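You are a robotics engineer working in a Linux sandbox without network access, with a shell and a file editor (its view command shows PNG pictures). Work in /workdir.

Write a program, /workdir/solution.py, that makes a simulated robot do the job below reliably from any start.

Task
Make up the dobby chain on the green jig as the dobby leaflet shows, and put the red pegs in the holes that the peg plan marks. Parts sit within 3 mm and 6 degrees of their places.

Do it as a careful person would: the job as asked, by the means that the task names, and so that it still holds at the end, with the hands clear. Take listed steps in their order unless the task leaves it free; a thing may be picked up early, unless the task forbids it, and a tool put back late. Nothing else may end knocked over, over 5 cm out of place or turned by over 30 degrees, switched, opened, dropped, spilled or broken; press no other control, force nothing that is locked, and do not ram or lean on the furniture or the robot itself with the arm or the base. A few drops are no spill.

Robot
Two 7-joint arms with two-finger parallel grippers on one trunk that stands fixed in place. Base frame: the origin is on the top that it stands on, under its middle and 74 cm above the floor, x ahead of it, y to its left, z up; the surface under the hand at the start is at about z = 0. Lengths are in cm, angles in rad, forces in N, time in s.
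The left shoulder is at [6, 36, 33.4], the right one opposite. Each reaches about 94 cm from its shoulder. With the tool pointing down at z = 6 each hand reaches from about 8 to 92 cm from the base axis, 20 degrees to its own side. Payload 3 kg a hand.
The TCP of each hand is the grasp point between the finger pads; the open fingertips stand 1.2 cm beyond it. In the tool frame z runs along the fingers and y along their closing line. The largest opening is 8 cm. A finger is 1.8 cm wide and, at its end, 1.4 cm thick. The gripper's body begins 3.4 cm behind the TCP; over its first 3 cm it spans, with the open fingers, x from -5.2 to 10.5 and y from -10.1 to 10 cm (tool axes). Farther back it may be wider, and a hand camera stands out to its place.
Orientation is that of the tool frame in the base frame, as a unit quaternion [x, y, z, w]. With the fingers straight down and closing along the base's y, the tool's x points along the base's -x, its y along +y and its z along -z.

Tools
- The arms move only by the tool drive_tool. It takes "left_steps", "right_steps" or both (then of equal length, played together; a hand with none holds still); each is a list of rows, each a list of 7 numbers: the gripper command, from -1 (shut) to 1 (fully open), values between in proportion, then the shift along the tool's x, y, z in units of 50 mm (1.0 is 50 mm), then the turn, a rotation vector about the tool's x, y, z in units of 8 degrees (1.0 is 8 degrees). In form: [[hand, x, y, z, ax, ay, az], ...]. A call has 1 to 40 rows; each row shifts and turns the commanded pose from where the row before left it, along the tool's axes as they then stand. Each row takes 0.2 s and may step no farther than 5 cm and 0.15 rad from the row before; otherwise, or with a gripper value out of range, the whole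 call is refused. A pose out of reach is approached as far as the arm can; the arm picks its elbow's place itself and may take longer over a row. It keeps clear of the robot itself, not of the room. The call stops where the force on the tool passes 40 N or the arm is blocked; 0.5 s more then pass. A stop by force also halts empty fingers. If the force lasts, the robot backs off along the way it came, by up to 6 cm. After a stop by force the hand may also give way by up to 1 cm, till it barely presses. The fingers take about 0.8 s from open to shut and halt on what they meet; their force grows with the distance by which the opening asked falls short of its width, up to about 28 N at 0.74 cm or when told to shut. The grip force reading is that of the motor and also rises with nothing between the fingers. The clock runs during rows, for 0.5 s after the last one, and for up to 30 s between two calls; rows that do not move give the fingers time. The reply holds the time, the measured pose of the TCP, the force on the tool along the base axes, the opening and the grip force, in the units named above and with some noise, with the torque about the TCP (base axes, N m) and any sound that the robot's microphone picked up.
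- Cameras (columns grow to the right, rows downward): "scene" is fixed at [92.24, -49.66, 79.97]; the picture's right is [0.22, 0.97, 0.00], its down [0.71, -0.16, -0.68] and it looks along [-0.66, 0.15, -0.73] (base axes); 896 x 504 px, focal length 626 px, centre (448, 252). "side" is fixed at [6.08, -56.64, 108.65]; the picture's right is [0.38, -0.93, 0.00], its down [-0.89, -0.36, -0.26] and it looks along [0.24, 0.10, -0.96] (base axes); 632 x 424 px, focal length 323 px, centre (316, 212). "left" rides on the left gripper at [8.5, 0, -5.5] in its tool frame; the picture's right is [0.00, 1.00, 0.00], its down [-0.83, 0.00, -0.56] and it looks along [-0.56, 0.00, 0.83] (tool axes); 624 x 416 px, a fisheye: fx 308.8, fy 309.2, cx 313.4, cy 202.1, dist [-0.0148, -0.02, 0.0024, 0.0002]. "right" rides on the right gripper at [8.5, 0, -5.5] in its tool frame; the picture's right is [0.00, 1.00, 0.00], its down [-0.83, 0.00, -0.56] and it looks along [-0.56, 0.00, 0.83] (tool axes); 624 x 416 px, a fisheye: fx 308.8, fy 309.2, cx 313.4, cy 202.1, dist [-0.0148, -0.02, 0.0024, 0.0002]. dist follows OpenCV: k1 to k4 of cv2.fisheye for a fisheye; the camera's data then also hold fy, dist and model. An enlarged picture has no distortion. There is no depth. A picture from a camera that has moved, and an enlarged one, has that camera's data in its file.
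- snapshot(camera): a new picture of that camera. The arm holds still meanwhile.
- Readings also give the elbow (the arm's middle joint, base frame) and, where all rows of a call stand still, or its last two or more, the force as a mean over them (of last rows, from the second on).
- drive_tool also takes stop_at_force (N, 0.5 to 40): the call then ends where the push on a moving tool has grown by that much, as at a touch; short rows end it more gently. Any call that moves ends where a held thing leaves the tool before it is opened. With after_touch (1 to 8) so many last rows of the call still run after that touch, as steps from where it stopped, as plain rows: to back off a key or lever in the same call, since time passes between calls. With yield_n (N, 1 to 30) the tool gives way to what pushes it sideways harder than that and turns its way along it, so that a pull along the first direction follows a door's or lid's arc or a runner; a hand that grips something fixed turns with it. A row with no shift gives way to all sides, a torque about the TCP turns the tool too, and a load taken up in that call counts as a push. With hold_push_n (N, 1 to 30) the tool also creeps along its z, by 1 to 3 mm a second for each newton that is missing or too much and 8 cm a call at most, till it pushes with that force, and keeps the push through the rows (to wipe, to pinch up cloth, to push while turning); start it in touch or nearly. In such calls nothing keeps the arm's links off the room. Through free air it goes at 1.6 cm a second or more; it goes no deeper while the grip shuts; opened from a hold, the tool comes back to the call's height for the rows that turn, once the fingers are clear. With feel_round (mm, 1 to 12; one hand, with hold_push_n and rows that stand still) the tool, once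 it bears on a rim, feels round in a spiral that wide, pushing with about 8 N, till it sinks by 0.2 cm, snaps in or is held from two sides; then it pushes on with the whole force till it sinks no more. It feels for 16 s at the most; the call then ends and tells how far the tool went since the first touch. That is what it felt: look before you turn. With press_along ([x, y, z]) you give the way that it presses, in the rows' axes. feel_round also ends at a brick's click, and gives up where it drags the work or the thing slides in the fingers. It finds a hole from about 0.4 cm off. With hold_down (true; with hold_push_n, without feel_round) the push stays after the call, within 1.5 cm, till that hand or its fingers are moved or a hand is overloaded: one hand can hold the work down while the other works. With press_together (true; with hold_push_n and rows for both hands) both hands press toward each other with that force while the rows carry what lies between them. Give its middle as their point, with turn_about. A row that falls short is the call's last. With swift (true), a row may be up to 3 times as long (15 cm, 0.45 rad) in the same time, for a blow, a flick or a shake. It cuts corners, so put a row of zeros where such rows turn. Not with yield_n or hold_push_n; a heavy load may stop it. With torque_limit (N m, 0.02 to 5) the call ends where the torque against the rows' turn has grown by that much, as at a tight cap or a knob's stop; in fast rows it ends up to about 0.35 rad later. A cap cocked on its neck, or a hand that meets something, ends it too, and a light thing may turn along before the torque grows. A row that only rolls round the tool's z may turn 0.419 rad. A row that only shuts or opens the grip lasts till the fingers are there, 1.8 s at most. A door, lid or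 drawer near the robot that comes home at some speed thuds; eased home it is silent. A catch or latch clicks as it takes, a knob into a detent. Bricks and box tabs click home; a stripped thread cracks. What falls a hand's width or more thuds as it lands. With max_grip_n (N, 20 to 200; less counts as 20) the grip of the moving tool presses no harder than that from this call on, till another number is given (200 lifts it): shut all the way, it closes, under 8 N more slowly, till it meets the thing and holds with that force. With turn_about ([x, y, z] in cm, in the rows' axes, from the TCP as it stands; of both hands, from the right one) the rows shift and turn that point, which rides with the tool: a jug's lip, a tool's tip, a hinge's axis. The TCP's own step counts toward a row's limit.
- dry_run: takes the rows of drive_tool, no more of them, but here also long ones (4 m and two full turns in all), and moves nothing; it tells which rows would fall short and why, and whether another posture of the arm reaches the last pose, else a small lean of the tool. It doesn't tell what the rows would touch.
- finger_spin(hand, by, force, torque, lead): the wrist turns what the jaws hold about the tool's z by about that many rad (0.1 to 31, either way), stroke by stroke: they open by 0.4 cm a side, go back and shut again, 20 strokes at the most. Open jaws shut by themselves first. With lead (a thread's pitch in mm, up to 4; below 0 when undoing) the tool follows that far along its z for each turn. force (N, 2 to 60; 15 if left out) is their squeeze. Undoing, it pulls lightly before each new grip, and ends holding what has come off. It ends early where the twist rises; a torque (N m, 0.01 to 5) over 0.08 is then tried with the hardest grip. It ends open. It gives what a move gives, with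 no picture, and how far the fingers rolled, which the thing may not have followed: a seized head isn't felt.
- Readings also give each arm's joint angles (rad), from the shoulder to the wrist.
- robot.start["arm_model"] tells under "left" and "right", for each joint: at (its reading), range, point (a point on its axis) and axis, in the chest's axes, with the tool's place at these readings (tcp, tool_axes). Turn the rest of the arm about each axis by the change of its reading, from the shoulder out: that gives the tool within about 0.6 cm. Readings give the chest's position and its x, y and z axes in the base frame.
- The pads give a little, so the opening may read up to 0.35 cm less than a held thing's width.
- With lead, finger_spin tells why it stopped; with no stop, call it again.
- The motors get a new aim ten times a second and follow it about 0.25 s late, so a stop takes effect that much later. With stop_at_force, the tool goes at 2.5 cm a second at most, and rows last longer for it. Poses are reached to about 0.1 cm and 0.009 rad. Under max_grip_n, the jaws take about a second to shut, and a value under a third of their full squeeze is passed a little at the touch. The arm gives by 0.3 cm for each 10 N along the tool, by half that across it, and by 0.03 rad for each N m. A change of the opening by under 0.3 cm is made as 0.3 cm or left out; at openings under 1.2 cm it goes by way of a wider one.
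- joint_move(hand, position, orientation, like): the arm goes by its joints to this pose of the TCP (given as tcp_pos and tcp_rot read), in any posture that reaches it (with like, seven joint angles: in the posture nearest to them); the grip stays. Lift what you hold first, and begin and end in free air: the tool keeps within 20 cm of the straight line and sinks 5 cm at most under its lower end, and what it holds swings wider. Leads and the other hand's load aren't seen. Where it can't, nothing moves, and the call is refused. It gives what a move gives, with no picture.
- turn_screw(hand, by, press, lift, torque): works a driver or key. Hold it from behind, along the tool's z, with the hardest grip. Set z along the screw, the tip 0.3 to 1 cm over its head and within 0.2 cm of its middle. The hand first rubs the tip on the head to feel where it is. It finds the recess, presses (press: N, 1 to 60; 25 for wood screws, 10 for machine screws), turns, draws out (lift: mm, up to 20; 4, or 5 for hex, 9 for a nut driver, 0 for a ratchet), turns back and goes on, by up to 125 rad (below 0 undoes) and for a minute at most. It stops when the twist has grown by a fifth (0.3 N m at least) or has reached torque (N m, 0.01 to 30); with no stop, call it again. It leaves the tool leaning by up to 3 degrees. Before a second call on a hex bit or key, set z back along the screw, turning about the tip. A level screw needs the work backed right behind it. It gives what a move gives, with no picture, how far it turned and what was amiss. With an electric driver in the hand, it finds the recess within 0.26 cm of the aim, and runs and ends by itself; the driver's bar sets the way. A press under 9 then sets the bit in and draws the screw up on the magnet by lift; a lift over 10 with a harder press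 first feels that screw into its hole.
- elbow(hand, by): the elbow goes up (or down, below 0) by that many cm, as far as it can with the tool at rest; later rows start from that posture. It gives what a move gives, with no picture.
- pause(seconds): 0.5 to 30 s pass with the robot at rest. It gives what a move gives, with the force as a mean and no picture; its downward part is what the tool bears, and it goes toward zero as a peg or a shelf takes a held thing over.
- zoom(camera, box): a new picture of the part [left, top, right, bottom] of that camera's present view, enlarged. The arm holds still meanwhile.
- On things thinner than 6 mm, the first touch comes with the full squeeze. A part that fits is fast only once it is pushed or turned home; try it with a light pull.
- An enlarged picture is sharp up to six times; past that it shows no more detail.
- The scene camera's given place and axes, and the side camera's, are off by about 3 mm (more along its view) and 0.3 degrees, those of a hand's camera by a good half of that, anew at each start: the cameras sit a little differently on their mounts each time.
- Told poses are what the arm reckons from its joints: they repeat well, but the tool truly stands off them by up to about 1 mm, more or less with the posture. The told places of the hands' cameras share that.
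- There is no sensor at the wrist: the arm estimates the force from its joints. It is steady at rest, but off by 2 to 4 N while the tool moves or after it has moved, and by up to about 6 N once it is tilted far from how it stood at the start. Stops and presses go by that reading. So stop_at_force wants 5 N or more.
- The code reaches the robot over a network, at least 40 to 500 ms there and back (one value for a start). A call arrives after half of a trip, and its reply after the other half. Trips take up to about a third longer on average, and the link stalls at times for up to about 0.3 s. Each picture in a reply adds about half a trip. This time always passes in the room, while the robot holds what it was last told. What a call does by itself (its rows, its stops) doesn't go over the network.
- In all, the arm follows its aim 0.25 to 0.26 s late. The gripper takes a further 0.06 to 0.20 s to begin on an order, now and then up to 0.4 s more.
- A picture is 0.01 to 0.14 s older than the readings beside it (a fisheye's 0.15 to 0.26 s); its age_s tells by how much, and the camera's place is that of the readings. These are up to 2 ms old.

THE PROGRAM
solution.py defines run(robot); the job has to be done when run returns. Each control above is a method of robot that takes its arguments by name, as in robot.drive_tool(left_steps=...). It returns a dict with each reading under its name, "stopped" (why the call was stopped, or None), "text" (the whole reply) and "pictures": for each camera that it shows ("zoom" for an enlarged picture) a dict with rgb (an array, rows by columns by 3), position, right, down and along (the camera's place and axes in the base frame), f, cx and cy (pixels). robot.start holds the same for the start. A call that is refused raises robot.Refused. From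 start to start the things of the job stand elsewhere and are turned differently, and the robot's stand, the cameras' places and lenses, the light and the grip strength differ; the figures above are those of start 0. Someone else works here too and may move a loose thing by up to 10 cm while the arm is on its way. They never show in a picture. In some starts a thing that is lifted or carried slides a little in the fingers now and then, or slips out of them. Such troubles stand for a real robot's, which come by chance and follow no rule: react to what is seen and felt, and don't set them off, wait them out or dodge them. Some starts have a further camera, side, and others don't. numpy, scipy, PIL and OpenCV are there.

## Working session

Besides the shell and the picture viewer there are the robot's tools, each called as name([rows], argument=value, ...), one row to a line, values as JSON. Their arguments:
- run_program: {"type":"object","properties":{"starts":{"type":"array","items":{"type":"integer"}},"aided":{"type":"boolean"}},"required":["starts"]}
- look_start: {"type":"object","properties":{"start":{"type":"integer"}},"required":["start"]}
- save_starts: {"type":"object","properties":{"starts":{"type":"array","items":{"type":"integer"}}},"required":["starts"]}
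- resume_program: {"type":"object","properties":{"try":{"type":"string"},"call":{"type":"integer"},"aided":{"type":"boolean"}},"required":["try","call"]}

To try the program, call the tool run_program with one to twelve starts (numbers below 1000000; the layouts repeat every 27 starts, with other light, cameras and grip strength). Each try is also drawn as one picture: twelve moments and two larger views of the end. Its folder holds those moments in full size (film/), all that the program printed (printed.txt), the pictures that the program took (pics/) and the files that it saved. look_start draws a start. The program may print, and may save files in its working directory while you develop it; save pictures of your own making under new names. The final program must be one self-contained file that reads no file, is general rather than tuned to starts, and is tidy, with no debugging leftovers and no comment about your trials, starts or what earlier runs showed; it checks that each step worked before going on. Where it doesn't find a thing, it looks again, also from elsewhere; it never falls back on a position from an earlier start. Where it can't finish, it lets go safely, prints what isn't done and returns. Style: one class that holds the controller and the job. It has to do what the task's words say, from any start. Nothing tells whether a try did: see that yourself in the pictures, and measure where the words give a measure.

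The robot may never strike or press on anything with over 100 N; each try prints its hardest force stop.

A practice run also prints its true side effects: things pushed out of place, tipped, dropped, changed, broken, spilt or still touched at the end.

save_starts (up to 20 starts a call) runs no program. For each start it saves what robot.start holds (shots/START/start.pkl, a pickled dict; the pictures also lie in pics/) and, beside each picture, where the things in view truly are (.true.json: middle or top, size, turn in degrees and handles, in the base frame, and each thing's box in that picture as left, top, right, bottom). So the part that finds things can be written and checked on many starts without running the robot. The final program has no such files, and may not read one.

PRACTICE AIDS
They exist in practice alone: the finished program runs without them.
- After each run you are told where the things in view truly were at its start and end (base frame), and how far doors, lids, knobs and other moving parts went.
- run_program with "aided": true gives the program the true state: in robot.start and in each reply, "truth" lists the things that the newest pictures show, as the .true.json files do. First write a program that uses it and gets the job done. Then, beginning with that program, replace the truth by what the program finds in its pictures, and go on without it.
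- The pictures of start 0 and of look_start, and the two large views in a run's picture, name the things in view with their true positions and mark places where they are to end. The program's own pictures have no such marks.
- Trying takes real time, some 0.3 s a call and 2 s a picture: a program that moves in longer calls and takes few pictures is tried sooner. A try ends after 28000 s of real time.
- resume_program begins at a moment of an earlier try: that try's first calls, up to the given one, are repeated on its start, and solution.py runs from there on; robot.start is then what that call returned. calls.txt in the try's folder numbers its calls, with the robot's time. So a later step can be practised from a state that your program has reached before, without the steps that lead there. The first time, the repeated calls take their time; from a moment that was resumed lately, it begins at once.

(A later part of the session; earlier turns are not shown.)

run_program(starts=[6,11,13,14,15,16,17,18,19,20,21,23], aided=true)

```text
start 6: the program ran to its end; ended at 1272 s after 829 calls; force stops 0; side effects: none; picture: runs/023_start6/film.png
truly, at the start (base frame, cm): dobby lag middle [37.1, 24.9, 0.9], turned 8.0 degrees; dobby lag middle [31.9, 31.9, 0.9], turned -1.0 degrees; dobby lag middle [30.7, 38.5, 0.9], turned -3.0 degrees; dobby lag middle [39.9, 44.4, 0.9], turned 4.0 degrees; brass link middle [39.3, -7.7, 0.6], turned -52.0 degrees; brass link middle [35.3, -21.3, 1.1], turned 80.0 degrees; brass link middle [41.1, -33.3, 1.1], turned -92.0 degrees; brass link middle [15.8, 3.0, 1.1], turned 40.0 degrees; brass link middle [31.0, -39.2, 1.1], turned 26.0 degrees; brass link middle [44.9, -0.2, 1.1], turned 160.0 degrees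; dobby peg middle [43.7, -6.5, 1.8], turned -9.0 degrees; dobby peg middle [49.7, -24.7, 1.8], turned 64.0 degrees; dobby peg middle [34.3, -7.1, 2.1], turned -144.0 degrees; dobby peg middle [23.6, -34.7, 1.8], turned -10.0 degrees; dobby peg middle [35.0, -38.8, 1.8], turned -58.0 degrees; dobby peg middle [16.9, -6.2, 1.8], turned -141.0 degrees
truly, at the end (base frame, cm): dobby lag middle [35.7, 7.1, 2.7], turned -90.0 degrees; dobby lag middle [31.3, 7.0, 2.7], turned -90.0 degrees; dobby lag middle [26.9, 6.9, 2.7], turned -90.0 degrees; dobby lag middle [40.1, 7.0, 2.7], turned -90.0 degrees; brass link middle [33.5, 16.7, 3.4], turned -89.0 degrees; brass link middle [29.1, -2.6, 3.4], turned 91.0 degrees; brass link middle [33.4, -2.6, 3.4], turned -91.0 degrees; brass link middle [37.8, 16.6, 3.4], turned 91.0 degrees; brass link middle [29.1, 16.6, 3.4], turned 91.0 degrees; brass link middle [37.9, -2.6, 3.4], turned -90.0 degrees; dobby peg middle [26.9, 2.8, 4.0], turned -24.0 degrees; dobby peg middle [26.9, 13.9, 4.0], turned 109.0 degrees; dobby peg middle [35.6, 5.7, 4.0], turned -99.0 degrees; dobby peg middle [40.0, 5.7, 4.0], turned 70.0 degrees; dobby peg middle [27.0, 11.1, 4.0], turned 2.0 degrees; dobby peg middle [35.6, 8.5, 4.0], turned -126.0 degrees
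Setback: the left hand closed on 0.0 cm instead of a link.
The chain is made up and pegged.
calls 829 time 1272.0 cpu 186 stops [] feel_round:3 refused:0 no route:0 ] hand_over:2 ] survey done:3

start 11: the program ran to its end; ended at 1313 s after 790 calls; force stops 0; side effects: none; picture: runs/023_start11/film.png
truly, at the start (base frame, cm): dobby lag middle [35.8, -23.7, 0.9], turned 5.0 degrees; dobby lag middle [34.1, -18.1, 0.9], turned 2.0 degrees; dobby lag middle [36.9, -12.5, 0.9], turned -2.0 degrees; dobby lag middle [34.2, -6.3, 0.9], turned -177.0 degrees; brass link middle [23.8, -57.2, 1.1], turned -100.0 degrees; brass link middle [45.1, -52.6, 0.6], turned -36.0 degrees; brass link middle [19.9, -56.1, 1.1], turned -97.0 degrees; brass link middle [36.8, -90.9, 1.1], turned -95.0 degrees; brass link middle [12.2, -71.5, 1.1], turned 164.0 degrees; brass link middle [14.5, -80.2, 1.1], turned 102.0 degrees; dobby peg middle [15.0, -49.6, 1.8], turned 158.0 degrees; dobby peg middle [37.1, -57.0, 1.8], turned -93.0 degrees; dobby peg middle [18.8, -31.9, 0.6], turned 87.0 degrees; dobby peg middle [16.7, -59.9, 1.8], turned -165.0 degrees; dobby peg middle [15.6, -65.3, 1.8], turned -179.0 degrees; dobby peg middle [35.8, -70.6, 1.8], turned 171.0 degrees
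truly, at the end (base frame, cm): dobby lag middle [40.1, -43.0, 2.7], turned -90.0 degrees; dobby lag middle [26.9, -43.0, 2.7], turned -90.0 degrees; dobby lag middle [35.7, -43.0, 2.7], turned -90.0 degrees; dobby lag middle [31.3, -43.0, 2.7], turned 90.0 degrees; brass link middle [33.4, -33.3, 3.4], turned -89.0 degrees; brass link middle [29.0, -52.6, 3.4], turned 90.0 degrees; brass link middle [29.0, -33.4, 3.4], turned 89.0 degrees; brass link middle [33.5, -52.6, 3.4], turned -90.0 degrees; brass link middle [37.8, -33.4, 3.4], turned -90.0 degrees; brass link middle [37.8, -52.6, 3.4], turned -90.0 degrees; dobby peg middle [40.0, -36.0, 4.0], turned -172.0 degrees; dobby peg middle [40.0, -44.4, 4.0], turned -19.0 degrees; dobby peg middle [26.8, -35.9, 4.0], turned 101.0 degrees; dobby peg middle [35.6, -44.4, 4.0], turned -120.0 degrees; dobby peg middle [35.7, -49.9, 4.0], turned -164.0 degrees; dobby peg middle [35.6, -41.6, 4.0], turned -159.0 degrees
The chain is made up and pegged.
calls 790 time 1312.4 cpu 171 stops [] feel_round:2 refused:10 no route:0 ] hand_over:3 ] survey done:2

start 13: the program ran to its end; ended at 2393 s after 1046 calls; force stops 0; side effects: none; picture: runs/023_start13/film.png
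truly, at the start (base frame, cm): dobby lag middle [20.6, 25.0, 0.9], turned 17.0 degrees; dobby lag middle [46.6, 10.0, 0.9], turned -102.0 degrees; dobby lag middle [28.1, 36.3, 0.9], turned -11.0 degrees; dobby lag middle [31.1, 45.9, 0.9], turned 4.0 degrees; brass link middle [15.0, -26.1, 1.1], turned -139.0 degrees; brass link middle [35.9, -21.2, 1.1], turned -70.0 degrees; brass link middle [11.4, -19.5, 1.1], turned 114.0 degrees; brass link middle [48.9, -6.7, 1.1], turned -40.0 degrees; brass link middle [9.2, -14.0, 1.1], turned -91.0 degrees; brass link middle [46.7, -21.3, 1.1], turned 72.0 degrees; dobby peg middle [24.2, -34.5, 1.8], turned -142.0 degrees; dobby peg middle [15.3, -10.9, 1.8], turned -55.0 degrees; dobby peg middle [32.9, -33.7, 1.8], turned 117.0 degrees; dobby peg middle [16.5, 2.2, 1.8], turned -34.0 degrees; dobby peg middle [25.9, -6.3, 1.8], turned -6.0 degrees; dobby peg middle [20.0, 16.5, 1.8], turned -6.0 degrees
truly, at the end (base frame, cm): dobby lag middle [40.1, 7.0, 2.7], turned 90.0 degrees; dobby lag middle [31.3, 7.0, 2.7], turned -90.0 degrees; dobby lag middle [26.9, 7.0, 2.7], turned -90.0 degrees; dobby lag middle [35.7, 7.0, 2.7], turned -90.0 degrees; brass link middle [13.3, -27.6, 1.1], turned 21.0 degrees; brass link middle [29.1, 16.6, 3.4], turned -89.0 degrees; brass link middle [37.9, -2.5, 3.4], turned -91.0 degrees; brass link middle [33.5, -2.6, 3.4], turned -90.0 degrees; brass link middle [37.9, 16.6, 3.4], turned 89.0 degrees; brass link middle [29.1, -2.6, 3.4], turned 91.0 degrees; dobby peg middle [24.2, -34.5, 1.8], turned -142.0 degrees; dobby peg middle [15.3, -10.9, 1.8], turned -55.0 degrees; dobby peg middle [32.9, -33.7, 1.8], turned 117.0 degrees; dobby peg middle [16.5, 2.2, 1.8],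 turned -34.0 degrees; dobby peg middle [25.9, -6.3, 1.8], turned -6.0 degrees; dobby peg middle [20.0, 16.5, 1.8], turned -6.0 degrees
Setback: the left hand closed on 0.0 cm instead of a link.
Setback: a link slipped out of the left hand.
Setback: a link slipped out of the right hand.
Setback: no loose link is to be seen.
Setback: no way was found to take hold of a link.
Setback: no way was found to take hold of a link.
Setback: no way was found to take hold of a link.
Setback: the left arm did not get where it was sent.
Setback: no way was found to take hold of a link.
Setback: no way was found to take hold of a link.
Setback: no way was found to take hold of a link.
Not done, still to be placed: 1 link(s), 10 peg(s)
calls 1046 time 2392.8 cpu 498 stops [(327, 'stopped in row 4 (left hand): the held thing left '), (483, 'stopped in row 3 (right hand): the held thing left')] feel_round:3 refused:0 no route:5 ] hand_over:2 ] survey done:10

start 14: the program ran to its end; ended at 1062 s after 734 calls; force stops 0; side effects: none; picture: runs/023_start14/film.png
truly, at the start (base frame, cm): dobby lag middle [37.2, 14.9, 0.9], turned -4.0 degrees; dobby lag middle [22.2, 21.5, 0.9], turned -175.0 degrees; dobby lag middle [34.8, 27.6, 0.9], turned 0.0 degrees; dobby lag middle [33.9, 32.8, 0.9], turned 1.0 degrees; brass link middle [25.9, -46.8, 1.1], turned 89.0 degrees; brass link middle [20.6, -8.7, 1.1], turned 30.0 degrees; brass link middle [9.5, -21.1, 1.1], turned -169.0 degrees; brass link middle [51.9, -38.2, 1.1], turned -180.0 degrees; brass link middle [40.8, -45.4, 1.1], turned 42.0 degrees; brass link middle [46.7, -9.1, 1.1], turned -44.0 degrees; dobby peg middle [46.6, -50.3, 1.8], turned -137.0 degrees; dobby peg middle [28.7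, -43.3, 1.8], turned 17.0 degrees; dobby peg middle [44.0, -2.9, 1.8], turned 160.0 degrees; dobby peg middle [50.7, -23.0, 1.8], turned -67.0 degrees; dobby peg middle [20.8, -15.0, 1.8], turned 42.0 degrees; dobby peg middle [42.1, -17.3, 1.8], turned -90.0 degrees
truly, at the end (base frame, cm): dobby lag middle [40.1, -3.0, 2.7], turned 90.0 degrees; dobby lag middle [31.3, -3.0, 2.7], turned -90.0 degrees; dobby lag middle [35.7, -2.9, 2.7], turned -90.0 degrees; dobby lag middle [26.9, -3.0, 2.7], turned -90.0 degrees; brass link middle [37.9, -12.6, 3.4], turned 90.0 degrees; brass link middle [33.5, 6.6, 3.4], turned -89.0 degrees; brass link middle [29.1, -12.6, 3.4], turned -92.0 degrees; brass link middle [29.1, 6.6, 3.4], turned -92.0 degrees; brass link middle [33.5, -12.6, 3.4], turned 91.0 degrees; brass link middle [37.8, 6.7, 3.4], turned -89.0 degrees; dobby peg middle [31.3, -1.7, 4.0], turned -62.0 degrees; dobby peg middle [26.9, 1.2, 4.0], turned 92.0 degrees; dobby peg middle [26.9, 4.0, 4.0], turned -155.0 degrees; dobby peg middle [35.7, -1.6, 4.0], turned -21.0 degrees; dobby peg middle [35.6, -9.9, 4.0], turned 42.0 degrees; dobby peg middle [35.6, -4.4, 4.0], turned -121.0 degrees
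Setback: a link is no longer where it was seen.
The chain is made up and pegged.
calls 734 time 1062.3 cpu 175 stops [] feel_round:3 refused:2 no route:0 ] hand_over:0 ] survey done:3

start 15: the program ran to its end; ended at 1384 s after 835 calls; force stops 0; side effects: none; picture: runs/023_start15/film.png
truly, at the start (base frame, cm): dobby lag middle [16.3, 19.8, 0.9], turned 30.0 degrees; dobby lag middle [39.3, 24.4, 0.9], turned -14.0 degrees; dobby lag middle [33.0, 32.7, 0.9], turned -8.0 degrees; dobby lag middle [38.6, 45.0, 0.9], turned -172.0 degrees; brass link middle [35.3, -32.9, 0.6], turned -160.0 degrees; brass link middle [8.7, -8.2, 1.1], turned 2.0 degrees; brass link middle [30.1, -37.2, 1.1], turned -136.0 degrees; brass link middle [31.8, -7.5, 0.9], turned -17.0 degrees; brass link middle [16.2, -5.5, 1.1], turned 83.0 degrees; brass link middle [51.0, -20.6, 1.1], turned -137.0 degrees; dobby peg middle [40.0, -37.5, 1.8], turned -145.0 degrees; dobby peg middle [18.1, 9.6, 1.8], turned 39.0 degrees; dobby peg middle [21.1, 5.4, 1.8], turned -60.0 degrees; dobby peg middle [48.5, -7.4, 1.8], turned 155.0 degrees; dobby peg middle [44.5, 17.3, 1.8], turned 154.0 degrees; dobby peg middle [51.7, -1.4, 1.8], turned -162.0 degrees
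truly, at the end (base frame, cm): dobby lag middle [26.9, 6.9, 2.7], turned 90.0 degrees; dobby lag middle [31.3, 7.0, 2.7], turned -90.0 degrees; dobby lag middle [40.1, 7.0, 2.7], turned -90.0 degrees; dobby lag middle [35.7, 7.1, 2.7], turned 90.0 degrees; brass link middle [29.0, 16.5, 3.4], turned -90.0 degrees; brass link middle [37.9, -2.5, 3.4], turned -90.0 degrees; brass link middle [37.9, 16.7, 3.4], turned -90.0 degrees; brass link middle [33.5, 16.6, 3.4], turned 91.0 degrees; brass link middle [33.4, -2.6, 3.4], turned -89.0 degrees; brass link middle [29.1, -2.7, 3.4], turned -90.0 degrees; dobby peg middle [31.2, 11.1, 4.0], turned -85.0 degrees; dobby peg middle [26.8, 13.9, 4.0], turned 39.0 degrees; dobby peg middle [40.0, 14.1, 4.0], turned -15.0 degrees; dobby peg middle [35.6, 0.1, 4.0], turned 139.0 degrees; dobby peg middle [26.9, 2.8, 4.0], turned 94.0 degrees; dobby peg middle [40.1, 5.7, 4.0], turned -132.0 degrees
Setback: the right hand was stopped on its way.
The chain is made up and pegged.
calls 835 time 1383.6 cpu 183 stops [] feel_round:0 refused:1 no route:0 ] hand_over:2 ] survey done:3

start 16: the program ran to its end; ended at 1098 s after 689 calls; force stops 0; side effects: none; picture: runs/023_start16/film.png
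truly, at the start (base frame, cm): dobby lag middle [23.4, -17.2, 0.9], turned 22.0 degrees; dobby lag middle [32.9, -7.4, 0.9], turned 3.0 degrees; dobby lag middle [30.6, -2.3, 0.9], turned -1.0 degrees; dobby lag middle [39.3, 3.0, 0.9], turned 6.0 degrees; brass link middle [13.2, -63.7, 1.1], turned -27.0 degrees; brass link middle [27.3, -71.9, 1.1], turned 86.0 degrees; brass link middle [31.7, -77.4, 1.1], turned 159.0 degrees; brass link middle [37.6, -81.5, 1.1], turned 41.0 degrees; brass link middle [48.6, -77.3, 1.1], turned -115.0 degrees; brass link middle [4.3, -60.0, 1.1], turned 104.0 degrees; dobby peg middle [12.6, -72.6, 1.8], turned -48.0 degrees; dobby peg middle [4.7, -53.7, 1.8], turned 26.0 degrees; dobby peg middle [37.7, -47.9, 1.8], turned -164.0 degrees; dobby peg middle [46.6, -37.8, 1.8], turned 51.0 degrees; dobby peg middle [49.0, -42.9, 1.8], turned -159.0 degrees; dobby peg middle [18.7, -49.0, 1.8], turned 93.0 degrees
truly, at the end (base frame, cm): dobby lag middle [31.3, -33.0, 2.7], turned 90.0 degrees; dobby lag middle [35.7, -33.0, 2.7], turned -90.0 degrees; dobby lag middle [26.9, -32.9, 2.7], turned -90.0 degrees; dobby lag middle [40.1, -33.0, 2.7], turned 90.0 degrees; brass link middle [33.5, -42.6, 3.4], turned 91.0 degrees; brass link middle [37.9, -23.4, 3.4], turned 89.0 degrees; brass link middle [33.5, -23.4, 3.4], turned -90.0 degrees; brass link middle [29.0, -23.4, 3.4], turned 89.0 degrees; brass link middle [29.0, -42.5, 3.4], turned -91.0 degrees; brass link middle [37.9, -42.7, 3.4], turned -91.0 degrees; dobby peg middle [31.2, -31.6, 4.0], turned -33.0 degrees; dobby peg middle [40.1, -34.5, 4.0], turned 131.0 degrees; dobby peg middle [40.1, -26.0, 4.0], turned -104.0 degrees; dobby peg middle [26.8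, -37.2, 4.0], turned 6.0 degrees; dobby peg middle [26.9, -28.7, 4.0], turned 141.0 degrees; dobby peg middle [35.7, -34.4, 4.0], turned 138.0 degrees
The chain is made up and pegged.
calls 689 time 1097.7 cpu 117 stops [] feel_round:3 refused:10 no route:0 ] hand_over:0 ] survey done:2

start 17: the program ran to its end; ended at 2431 s after 1227 calls; force stops 0; side effects: none; picture: runs/023_start17/film.png
truly, at the start (base frame, cm): dobby lag middle [28.2, 12.8, 0.9], turned 6.0 degrees; dobby lag middle [38.1, 20.0, 0.9], turned -174.0 degrees; dobby lag middle [38.3, 26.6, 0.9], turned 1.0 degrees; dobby lag middle [31.3, 35.7, 0.9], turned 0.0 degrees; brass link middle [12.0, -14.8, 1.1], turned -39.0 degrees; brass link middle [26.7, -45.3, 1.1], turned -152.0 degrees; brass link middle [38.4, -42.1, 0.6], turned -47.0 degrees; brass link middle [43.8, -46.2, 1.1], turned 179.0 degrees; brass link middle [41.1, -16.7, 1.1], turned -96.0 degrees; brass link middle [50.6, -48.1, 1.1], turned -72.0 degrees; dobby peg middle [45.0, 7.2, 1.8], turned -156.0 degrees; dobby peg middle [44.6, -4.6, 1.8], turned -170.0 degrees; dobby peg middle [13.2, -0.6, 1.8], turned -129.0 degrees; dobby peg middle [20.7, -1.5, 1.8], turned 42.0 degrees; dobby peg middle [43.7, -10.2, 1.8], turned 159.0 degrees; dobby peg middle [20.3, -18.9, 1.8], turned -177.0 degrees
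truly, at the end (base frame, cm): dobby lag middle [31.3, -2.9, 2.7], turned 90.0 degrees; dobby lag middle [35.7, -3.0, 2.7], turned -90.0 degrees; dobby lag middle [40.1, -2.9, 2.7], turned 90.0 degrees; dobby lag middle [26.9, -3.0, 2.7], turned 90.0 degrees; brass link middle [37.9, 6.6, 3.4], turned 91.0 degrees; brass link middle [37.8, -12.5, 3.4], turned -90.0 degrees; brass link middle [33.4, 6.6, 3.4], turned -89.0 degrees; brass link middle [33.5, -12.5, 3.4], turned -89.0 degrees; brass link middle [29.1, 6.6, 3.4], turned -91.0 degrees; brass link middle [29.0, -12.6, 3.4], turned 90.0 degrees; dobby peg middle [26.9, -7.2, 4.0], turned 159.0 degrees; dobby peg middle [35.6, -1.5, 4.0], turned -170.0 degrees; dobby peg middle [35.6, -9.9, 4.0], turned -25.0 degrees; dobby peg middle [35.6, -4.3, 4.0], turned 57.0 degrees; dobby peg middle [40.1, 4.1, 4.0], turned 99.0 degrees; dobby peg middle [31.2, -1.5, 4.0], turned -162.0 degrees
Setback: a lag slipped out of the right hand.
Setback: the right hand closed on 0.0 cm instead of a link.
Setback: the right hand closed on 1.1 cm instead of a link.
Setback: no loose link is to be seen.
Setback: no loose link is to be seen.
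Setback: a link is no longer where it was seen.
Setback: a link is no longer where it was seen.
Setback: no loose link is to be seen.
The chain is made up and pegged.
calls 1227 time 2430.4 cpu 607 stops [] feel_round:3 refused:1 no route:26 ] hand_over:2 ] survey done:10

start 18: the program ran to its end; ended at 1689 s after 1022 calls; force stops 0; side effects: none; picture: runs/023_start18/film.png
truly, at the start (base frame, cm): dobby lag middle [20.4, -6.0, 0.9], turned 175.0 degrees; dobby lag middle [34.7, 0.0, 0.9], turned 5.0 degrees; dobby lag middle [16.1, 6.2, 0.9], turned -2.0 degrees; dobby lag middle [42.5, 9.4, 0.9], turned 6.0 degrees; brass link middle [47.4, -54.7, 1.1], turned -132.0 degrees; brass link middle [45.5, -29.6, 1.1], turned -107.0 degrees; brass link middle [50.3, -66.8, 1.1], turned 95.0 degrees; brass link middle [20.8, -30.9, 1.1], turned 171.0 degrees; brass link middle [34.0, -68.5, 1.1], turned 14.0 degrees; brass link middle [4.1, -50.8, 1.1], turned 154.0 degrees; dobby peg middle [37.2, -36.4, 1.8], turned -34.0 degrees; dobby peg middle [17.3, -32.0, 0.6], turned 113.0 degrees; dobby peg middle [49.3, -35.2, 1.8], turned -119.0 degrees; dobby peg middle [21.1, -24.9, 1.8], turned 27.0 degrees; dobby peg middle [46.5, -21.1, 0.6], turned -94.0 degrees; dobby peg middle [24.6, -67.1, 1.8], turned -111.0 degrees
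truly, at the end (base frame, cm): dobby lag middle [26.9, -23.0, 2.7], turned 90.0 degrees; dobby lag middle [35.7, -23.0, 2.7], turned -90.0 degrees; dobby lag middle [31.3, -23.0, 2.7], turned 90.0 degrees; dobby lag middle [40.1, -23.0, 2.7], turned 90.0 degrees; brass link middle [37.8, -13.4, 3.4], turned 91.0 degrees; brass link middle [33.4, -13.4, 3.4], turned -91.0 degrees; brass link middle [33.5, -32.6, 3.4], turned 89.0 degrees; brass link middle [29.1, -13.3, 3.4], turned -90.0 degrees; brass link middle [29.1, -32.6, 3.4], turned -90.0 degrees; brass link middle [37.9, -32.6, 3.4], turned -89.0 degrees; dobby peg middle [40.1, -24.4, 4.0], turned -3.0 degrees; dobby peg middle [17.3, -32.0, 0.6], turned 113.0 degrees; dobby peg middle [35.6, -24.5, 4.0], turned -75.0 degrees; dobby peg middle [35.6, -21.6, 4.0], turned 57.0 degrees; dobby peg middle [26.9, -18.8, 4.0], turned -151.0 degrees; dobby peg middle [26.8, -16.0, 4.0], turned -2.0 degrees
Setback: a lag slipped out of the right hand.
Setback: no way was found to take hold of a peg.
Setback: no way was found to take hold of a peg.
Setback: no way was found to take hold of a peg.
Setback: no way was found to take hold of a peg.
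Setback: no way was found to take hold of a peg.
Setback: no way was found to take hold of a peg.
Setback: no way was found to take hold of a peg.
Setback: no way was found to take hold of a peg.
Not done, still to be placed: 1 peg(s)
calls 1022 time 1688.8 cpu 454 stops [(119, 'stopped in row 3 (right hand): the held thing left')] feel_round:4 refused:5 no route:4 ] hand_over:1 ] survey done:9

start 19: the program ran to its end; ended at 1252 s after 767 calls; force stops 0; side effects: none; picture: runs/023_start19/film.png
truly, at the start (base frame, cm): dobby lag middle [26.5, 24.3, 0.9], turned 7.0 degrees; dobby lag middle [29.9, 32.0, 0.9], turned -1.0 degrees; dobby lag middle [34.2, 37.7, 0.9], turned 0.0 degrees; dobby lag middle [30.3, 45.1, 0.9], turned -173.0 degrees; brass link middle [15.3, 2.9, 1.1], turned -68.0 degrees; brass link middle [34.3, -7.7, 1.1], turned 96.0 degrees; brass link middle [43.8, -28.4, 1.1], turned 10.0 degrees; brass link middle [44.5, -34.1, 1.1], turned 62.0 degrees; brass link middle [12.9, -18.4, 1.1], turned -163.0 degrees; brass link middle [23.4, -34.7, 1.1], turned -21.0 degrees; dobby peg middle [43.1, 3.4, 1.8], turned -69.0 degrees; dobby peg middle [7.8, -3.8, 1.8], turned -108.0 degrees; dobby peg middle [32.5, -36.1, 1.8], turned 43.0 degrees; dobby peg middle [10.2, -7.7, 1.8], turned 53.0 degrees; dobby peg middle [39.0, -2.0, 1.8], turned -180.0 degrees; dobby peg middle [14.1, -1.6, 1.8], turned 151.0 degrees
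truly, at the end (base frame, cm): dobby lag middle [35.1, 7.0, 2.7], turned 90.0 degrees; dobby lag middle [26.3, 7.0, 2.7], turned 90.0 degrees; dobby lag middle [30.7, 7.0, 2.7], turned -90.0 degrees; dobby lag middle [21.9, 7.0, 2.7], turned 90.0 degrees; brass link middle [28.4, 16.6, 3.4], turned 88.0 degrees; brass link middle [24.1, -2.5, 3.4], turned 91.0 degrees; brass link middle [28.4, -2.6, 3.4], turned -91.0 degrees; brass link middle [24.1, 16.7, 3.4], turned -89.0 degrees; brass link middle [32.9, -2.7, 3.4], turned -91.0 degrees; brass link middle [32.9, 16.6, 3.4], turned -90.0 degrees; dobby peg middle [30.7, -0.1, 4.0], turned -19.0 degrees; dobby peg middle [21.8, 11.2, 4.0], turned -24.0 degrees; dobby peg middle [30.6, 5.6, 4.0], turned -48.0 degrees; dobby peg middle [30.7, 8.4, 4.0], turned 103.0 degrees; dobby peg middle [21.9, 2.8, 4.0], turned 98.0 degrees; dobby peg middle [21.8, 14.0, 4.0], turned -105.0 degrees
Setback: the right hand closed on 0.0 cm instead of a link.
The chain is made up and pegged.
calls 767 time 1251.8 cpu 176 stops [] feel_round:0 refused:0 no route:0 ] hand_over:1 ] survey done:3

start 20: the program ran to its end; ended at 1298 s after 764 calls; force stops 0; side effects: none; picture: runs/023_start20/film.png
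truly, at the start (base frame, cm): dobby lag middle [18.5, 22.0, 0.9], turned 0.0 degrees; dobby lag middle [33.6, 28.8, 0.9], turned 9.0 degrees; dobby lag middle [30.0, 36.7, 0.9], turned -10.0 degrees; dobby lag middle [38.7, 45.7, 0.9], turned -1.0 degrees; brass link middle [33.8, -43.0, 1.1], turned -147.0 degrees; brass link middle [48.8, 5.8, 1.1], turned 106.0 degrees; brass link middle [19.0, -15.5, 1.1], turned 150.0 degrees; brass link middle [47.9, -16.5, 1.1], turned -150.0 degrees; brass link middle [37.0, -37.5, 1.1], turned 141.0 degrees; brass link middle [31.8, -35.3, 1.1], turned 9.0 degrees; dobby peg middle [18.1, -33.8, 0.6], turned -86.0 degrees; dobby peg middle [45.2, -7.0, 1.8], turned -77.0 degrees; dobby peg middle [47.1, -10.4, 1.8], turned 19.0 degrees; dobby peg middle [47.6, -23.9, 1.8], turned 45.0 degrees; dobby peg middle [18.2, -26.0, 1.8], turned -63.0 degrees; dobby peg middle [44.3, 7.8, 1.8], turned 91.0 degrees
truly, at the end (base frame, cm): dobby lag middle [40.1, 7.0, 2.7], turned 90.0 degrees; dobby lag middle [35.7, 7.0, 2.7], turned 90.0 degrees; dobby lag middle [26.9, 7.0, 2.7], turned 90.0 degrees; dobby lag middle [31.3, 6.9, 2.7], turned -90.0 degrees; brass link middle [37.9, -2.6, 3.4], turned -90.0 degrees; brass link middle [29.0, 16.6, 3.4], turned 89.0 degrees; brass link middle [37.9, 16.6, 3.4], turned -90.0 degrees; brass link middle [29.0, -2.6, 3.4], turned -91.0 degrees; brass link middle [33.5, 16.6, 3.4], turned 91.0 degrees; brass link middle [33.5, -2.6, 3.4], turned 91.0 degrees; dobby peg middle [26.8, 14.0, 4.0], turned -84.0 degrees; dobby peg middle [26.8, 2.8, 4.0], turned -47.0 degrees; dobby peg middle [35.7, 8.3, 4.0], turned 49.0 degrees; dobby peg middle [40.1, 5.6, 4.0], turned 75.0 degrees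; dobby peg middle [35.8, -0.1, 4.0], turned -17.0 degrees; dobby peg middle [31.2, 11.1, 4.0], turned 105.0 degrees
The chain is made up and pegged.
calls 764 time 1297.8 cpu 122 stops [] feel_round:3 refused:0 no route:0 ] hand_over:1 ] survey done:2

start 21: the program ran to its end; ended at 2525 s after 1516 calls; force stops 0; side effects: none; picture: runs/023_start21/film.png
truly, at the start (base frame, cm): dobby lag middle [17.2, 22.4, 0.9], turned 1.0 degrees; dobby lag middle [40.0, 30.7, 0.9], turned 1.0 degrees; dobby lag middle [33.7, 37.3, 0.9], turned 6.0 degrees; dobby lag middle [30.3, 43.8, 0.9], turned 6.0 degrees; brass link middle [44.0, -35.4, 1.1], turned 9.0 degrees; brass link middle [28.6, -38.0, 1.1], turned -149.0 degrees; brass link middle [9.2, -7.9, 1.1], turned -56.0 degrees; brass link middle [28.4, -8.9, 1.1], turned 73.0 degrees; brass link middle [44.4, -7.1, 1.1], turned -66.0 degrees; brass link middle [40.8, -26.9, 2.0], turned -87.0 degrees; dobby peg middle [6.0, -3.9, 1.8], turned 9.0 degrees; dobby peg middle [21.2, 15.5, 1.8], turned -41.0 degrees; dobby peg middle [49.6, 14.6, 1.8], turned 88.0 degrees; dobby peg middle [20.8, -32.0, 1.8], turned -118.0 degrees; dobby peg middle [24.0, -6.3, 1.8], turned -68.0 degrees; dobby peg middle [31.5, -33.1, 1.8], turned -1.0 degrees
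truly, at the end (base frame, cm): dobby lag middle [40.1, 7.0, 2.7], turned 90.0 degrees; dobby lag middle [31.3, 6.9, 2.7], turned -90.0 degrees; dobby lag middle [26.9, 7.0, 2.7], turned -90.0 degrees; dobby lag middle [35.7, 7.0, 2.7], turned -90.0 degrees; brass link middle [33.5, -2.6, 3.4], turned 90.0 degrees; brass link middle [37.9, -2.6, 3.4], turned -90.0 degrees; brass link middle [29.0, -2.6, 3.4], turned 90.0 degrees; brass link middle [33.5, 16.5, 3.4], turned 90.0 degrees; brass link middle [29.1, 16.6, 3.4], turned 89.0 degrees; brass link middle [37.8, 16.6, 3.4], turned -89.0 degrees; dobby peg middle [26.9, 11.2, 4.0], turned 9.0 degrees; dobby peg middle [31.2, 11.1, 4.0], turned -70.0 degrees; dobby peg middle [26.8, 2.7, 4.0], turned 119.0 degrees; dobby peg middle [40.1, 5.6, 4.0], turned -58.0 degrees; dobby peg middle [35.7, 0.0, 4.0], turned 0.0 degrees; dobby peg middle [31.2, 8.4, 4.0], turned 59.0 degrees
Setback: a lag slipped out of the left hand.
Setback: a link is no longer where it was seen.
Setback: the left hand closed on 0.0 cm instead of a link.
Setback: the right arm was stopped on its way.
Setback: a link is no longer where it was seen.
Setback: a peg is no longer where it was seen.
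Setback: a peg slipped out of the left hand.
The chain is made up and pegged.
calls 1516 time 2525.2 cpu 486 stops [(168, 'stopped in row 4 (left hand): the held thing left '), (609, 'stopped (right hand): the held thing left the tool'), (1343, 'stopped in row 3 (left hand): the held thing left ')] feel_round:1 refused:1 no route:0 ] hand_over:5 ] survey done:9

start 23: the program ran to its end; ended at 3205 s after 1687 calls; force stops 0; side effects: none; picture: runs/023_start23/film.png
truly, at the start (base frame, cm): dobby lag middle [38.7, 20.6, 0.9], turned 6.0 degrees; dobby lag middle [33.4, 26.5, 0.9], turned 2.0 degrees; dobby lag middle [37.7, 32.6, 0.9], turned -4.0 degrees; dobby lag middle [32.8, 40.4, 0.9], turned 5.0 degrees; brass link middle [15.0, 0.9, 1.1], turned -162.0 degrees; brass link middle [14.5, -10.4, 1.1], turned -92.0 degrees; brass link middle [15.3, -25.5, 1.1], turned 161.0 degrees; brass link middle [33.0, -44.1, 1.1], turned -5.0 degrees; brass link middle [47.0, -30.3, 1.1], turned 112.0 degrees; brass link middle [47.8, -7.8, 1.1], turned 159.0 degrees; dobby peg middle [47.4, -13.5, 1.8], turned -70.0 degrees; dobby peg middle [43.3, -10.8, 1.8], turned 85.0 degrees; dobby peg middle [16.6, -7.0, 1.8], turned -13.0 degrees; dobby peg middle [37.6, -42.7, 1.8], turned -160.0 degrees; dobby peg middle [39.6, 16.8, 0.6], turned 178.0 degrees; dobby peg middle [45.1, -0.9, 1.8], turned 133.0 degrees
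truly, at the end (base frame, cm): dobby lag middle [26.9, 2.0, 2.7], turned 90.0 degrees; dobby lag middle [35.7, 2.0, 2.7], turned 90.0 degrees; dobby lag middle [31.3, 2.0, 2.7], turned -90.0 degrees; dobby lag middle [40.1, 2.0, 2.7], turned -90.0 degrees; brass link middle [37.9, -7.5, 3.4], turned -90.0 degrees; brass link middle [37.9, 11.6, 3.4], turned -90.0 degrees; brass link middle [12.5, -25.8, 1.1], turned 86.0 degrees; brass link middle [33.5, -7.6, 3.4], turned 90.0 degrees; brass link middle [33.5, 11.6, 3.4], turned 90.0 degrees; brass link middle [29.0, -7.7, 3.4], turned 91.0 degrees; dobby peg middle [47.4, -13.5, 1.8], turned -70.0 degrees; dobby peg middle [43.3, -10.8, 1.8], turned 85.0 degrees; dobby peg middle [16.6, -7.0, 1.8], turned -13.0 degrees; dobby peg middle [40.8, -43.3, 0.6], turned -105.0 degrees; dobby peg middle [39.6, 16.8, 0.6], turned 178.0 degrees; dobby peg middle [45.1, -0.9, 1.8], turned 133.0 degrees
Setback: the right hand was stopped on its way.
Setback: a lag slipped out of the right hand.
Setback: the right arm did not get where it was sent.
Setback: a link slipped out of the left hand.
Setback: the right arm was stopped on its way.
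Setback: no way was found to take hold of a link.
Setback: no way was found to take hold of a link.
Setback: no way was found to take hold of a link.
Setback: no way was found to take hold of a link.
Setback: no way was found to take hold of a link.
Setback: no way was found to take hold of a link.
Setback: no way was found to take hold of a link.
Setback: no way was found to take hold of a link.
Setback: the right arm did not get where it was sent.
Setback: no way was found to take hold of a link.
Setback: no way was found to take hold of a link.
Not done, still to be placed: 1 link(s), 10 peg(s)
calls 1687 time 3204.4 cpu 778 stops [(257, 'stopped in row 3 (right hand): the held thing left'), (500, 'stopped in row 3 (left hand): the held thing left '), (622, 'stopped (right hand): the held thing left the tool')] feel_round:3 refused:0 no route:19 ] hand_over:2 ] survey done:14
```

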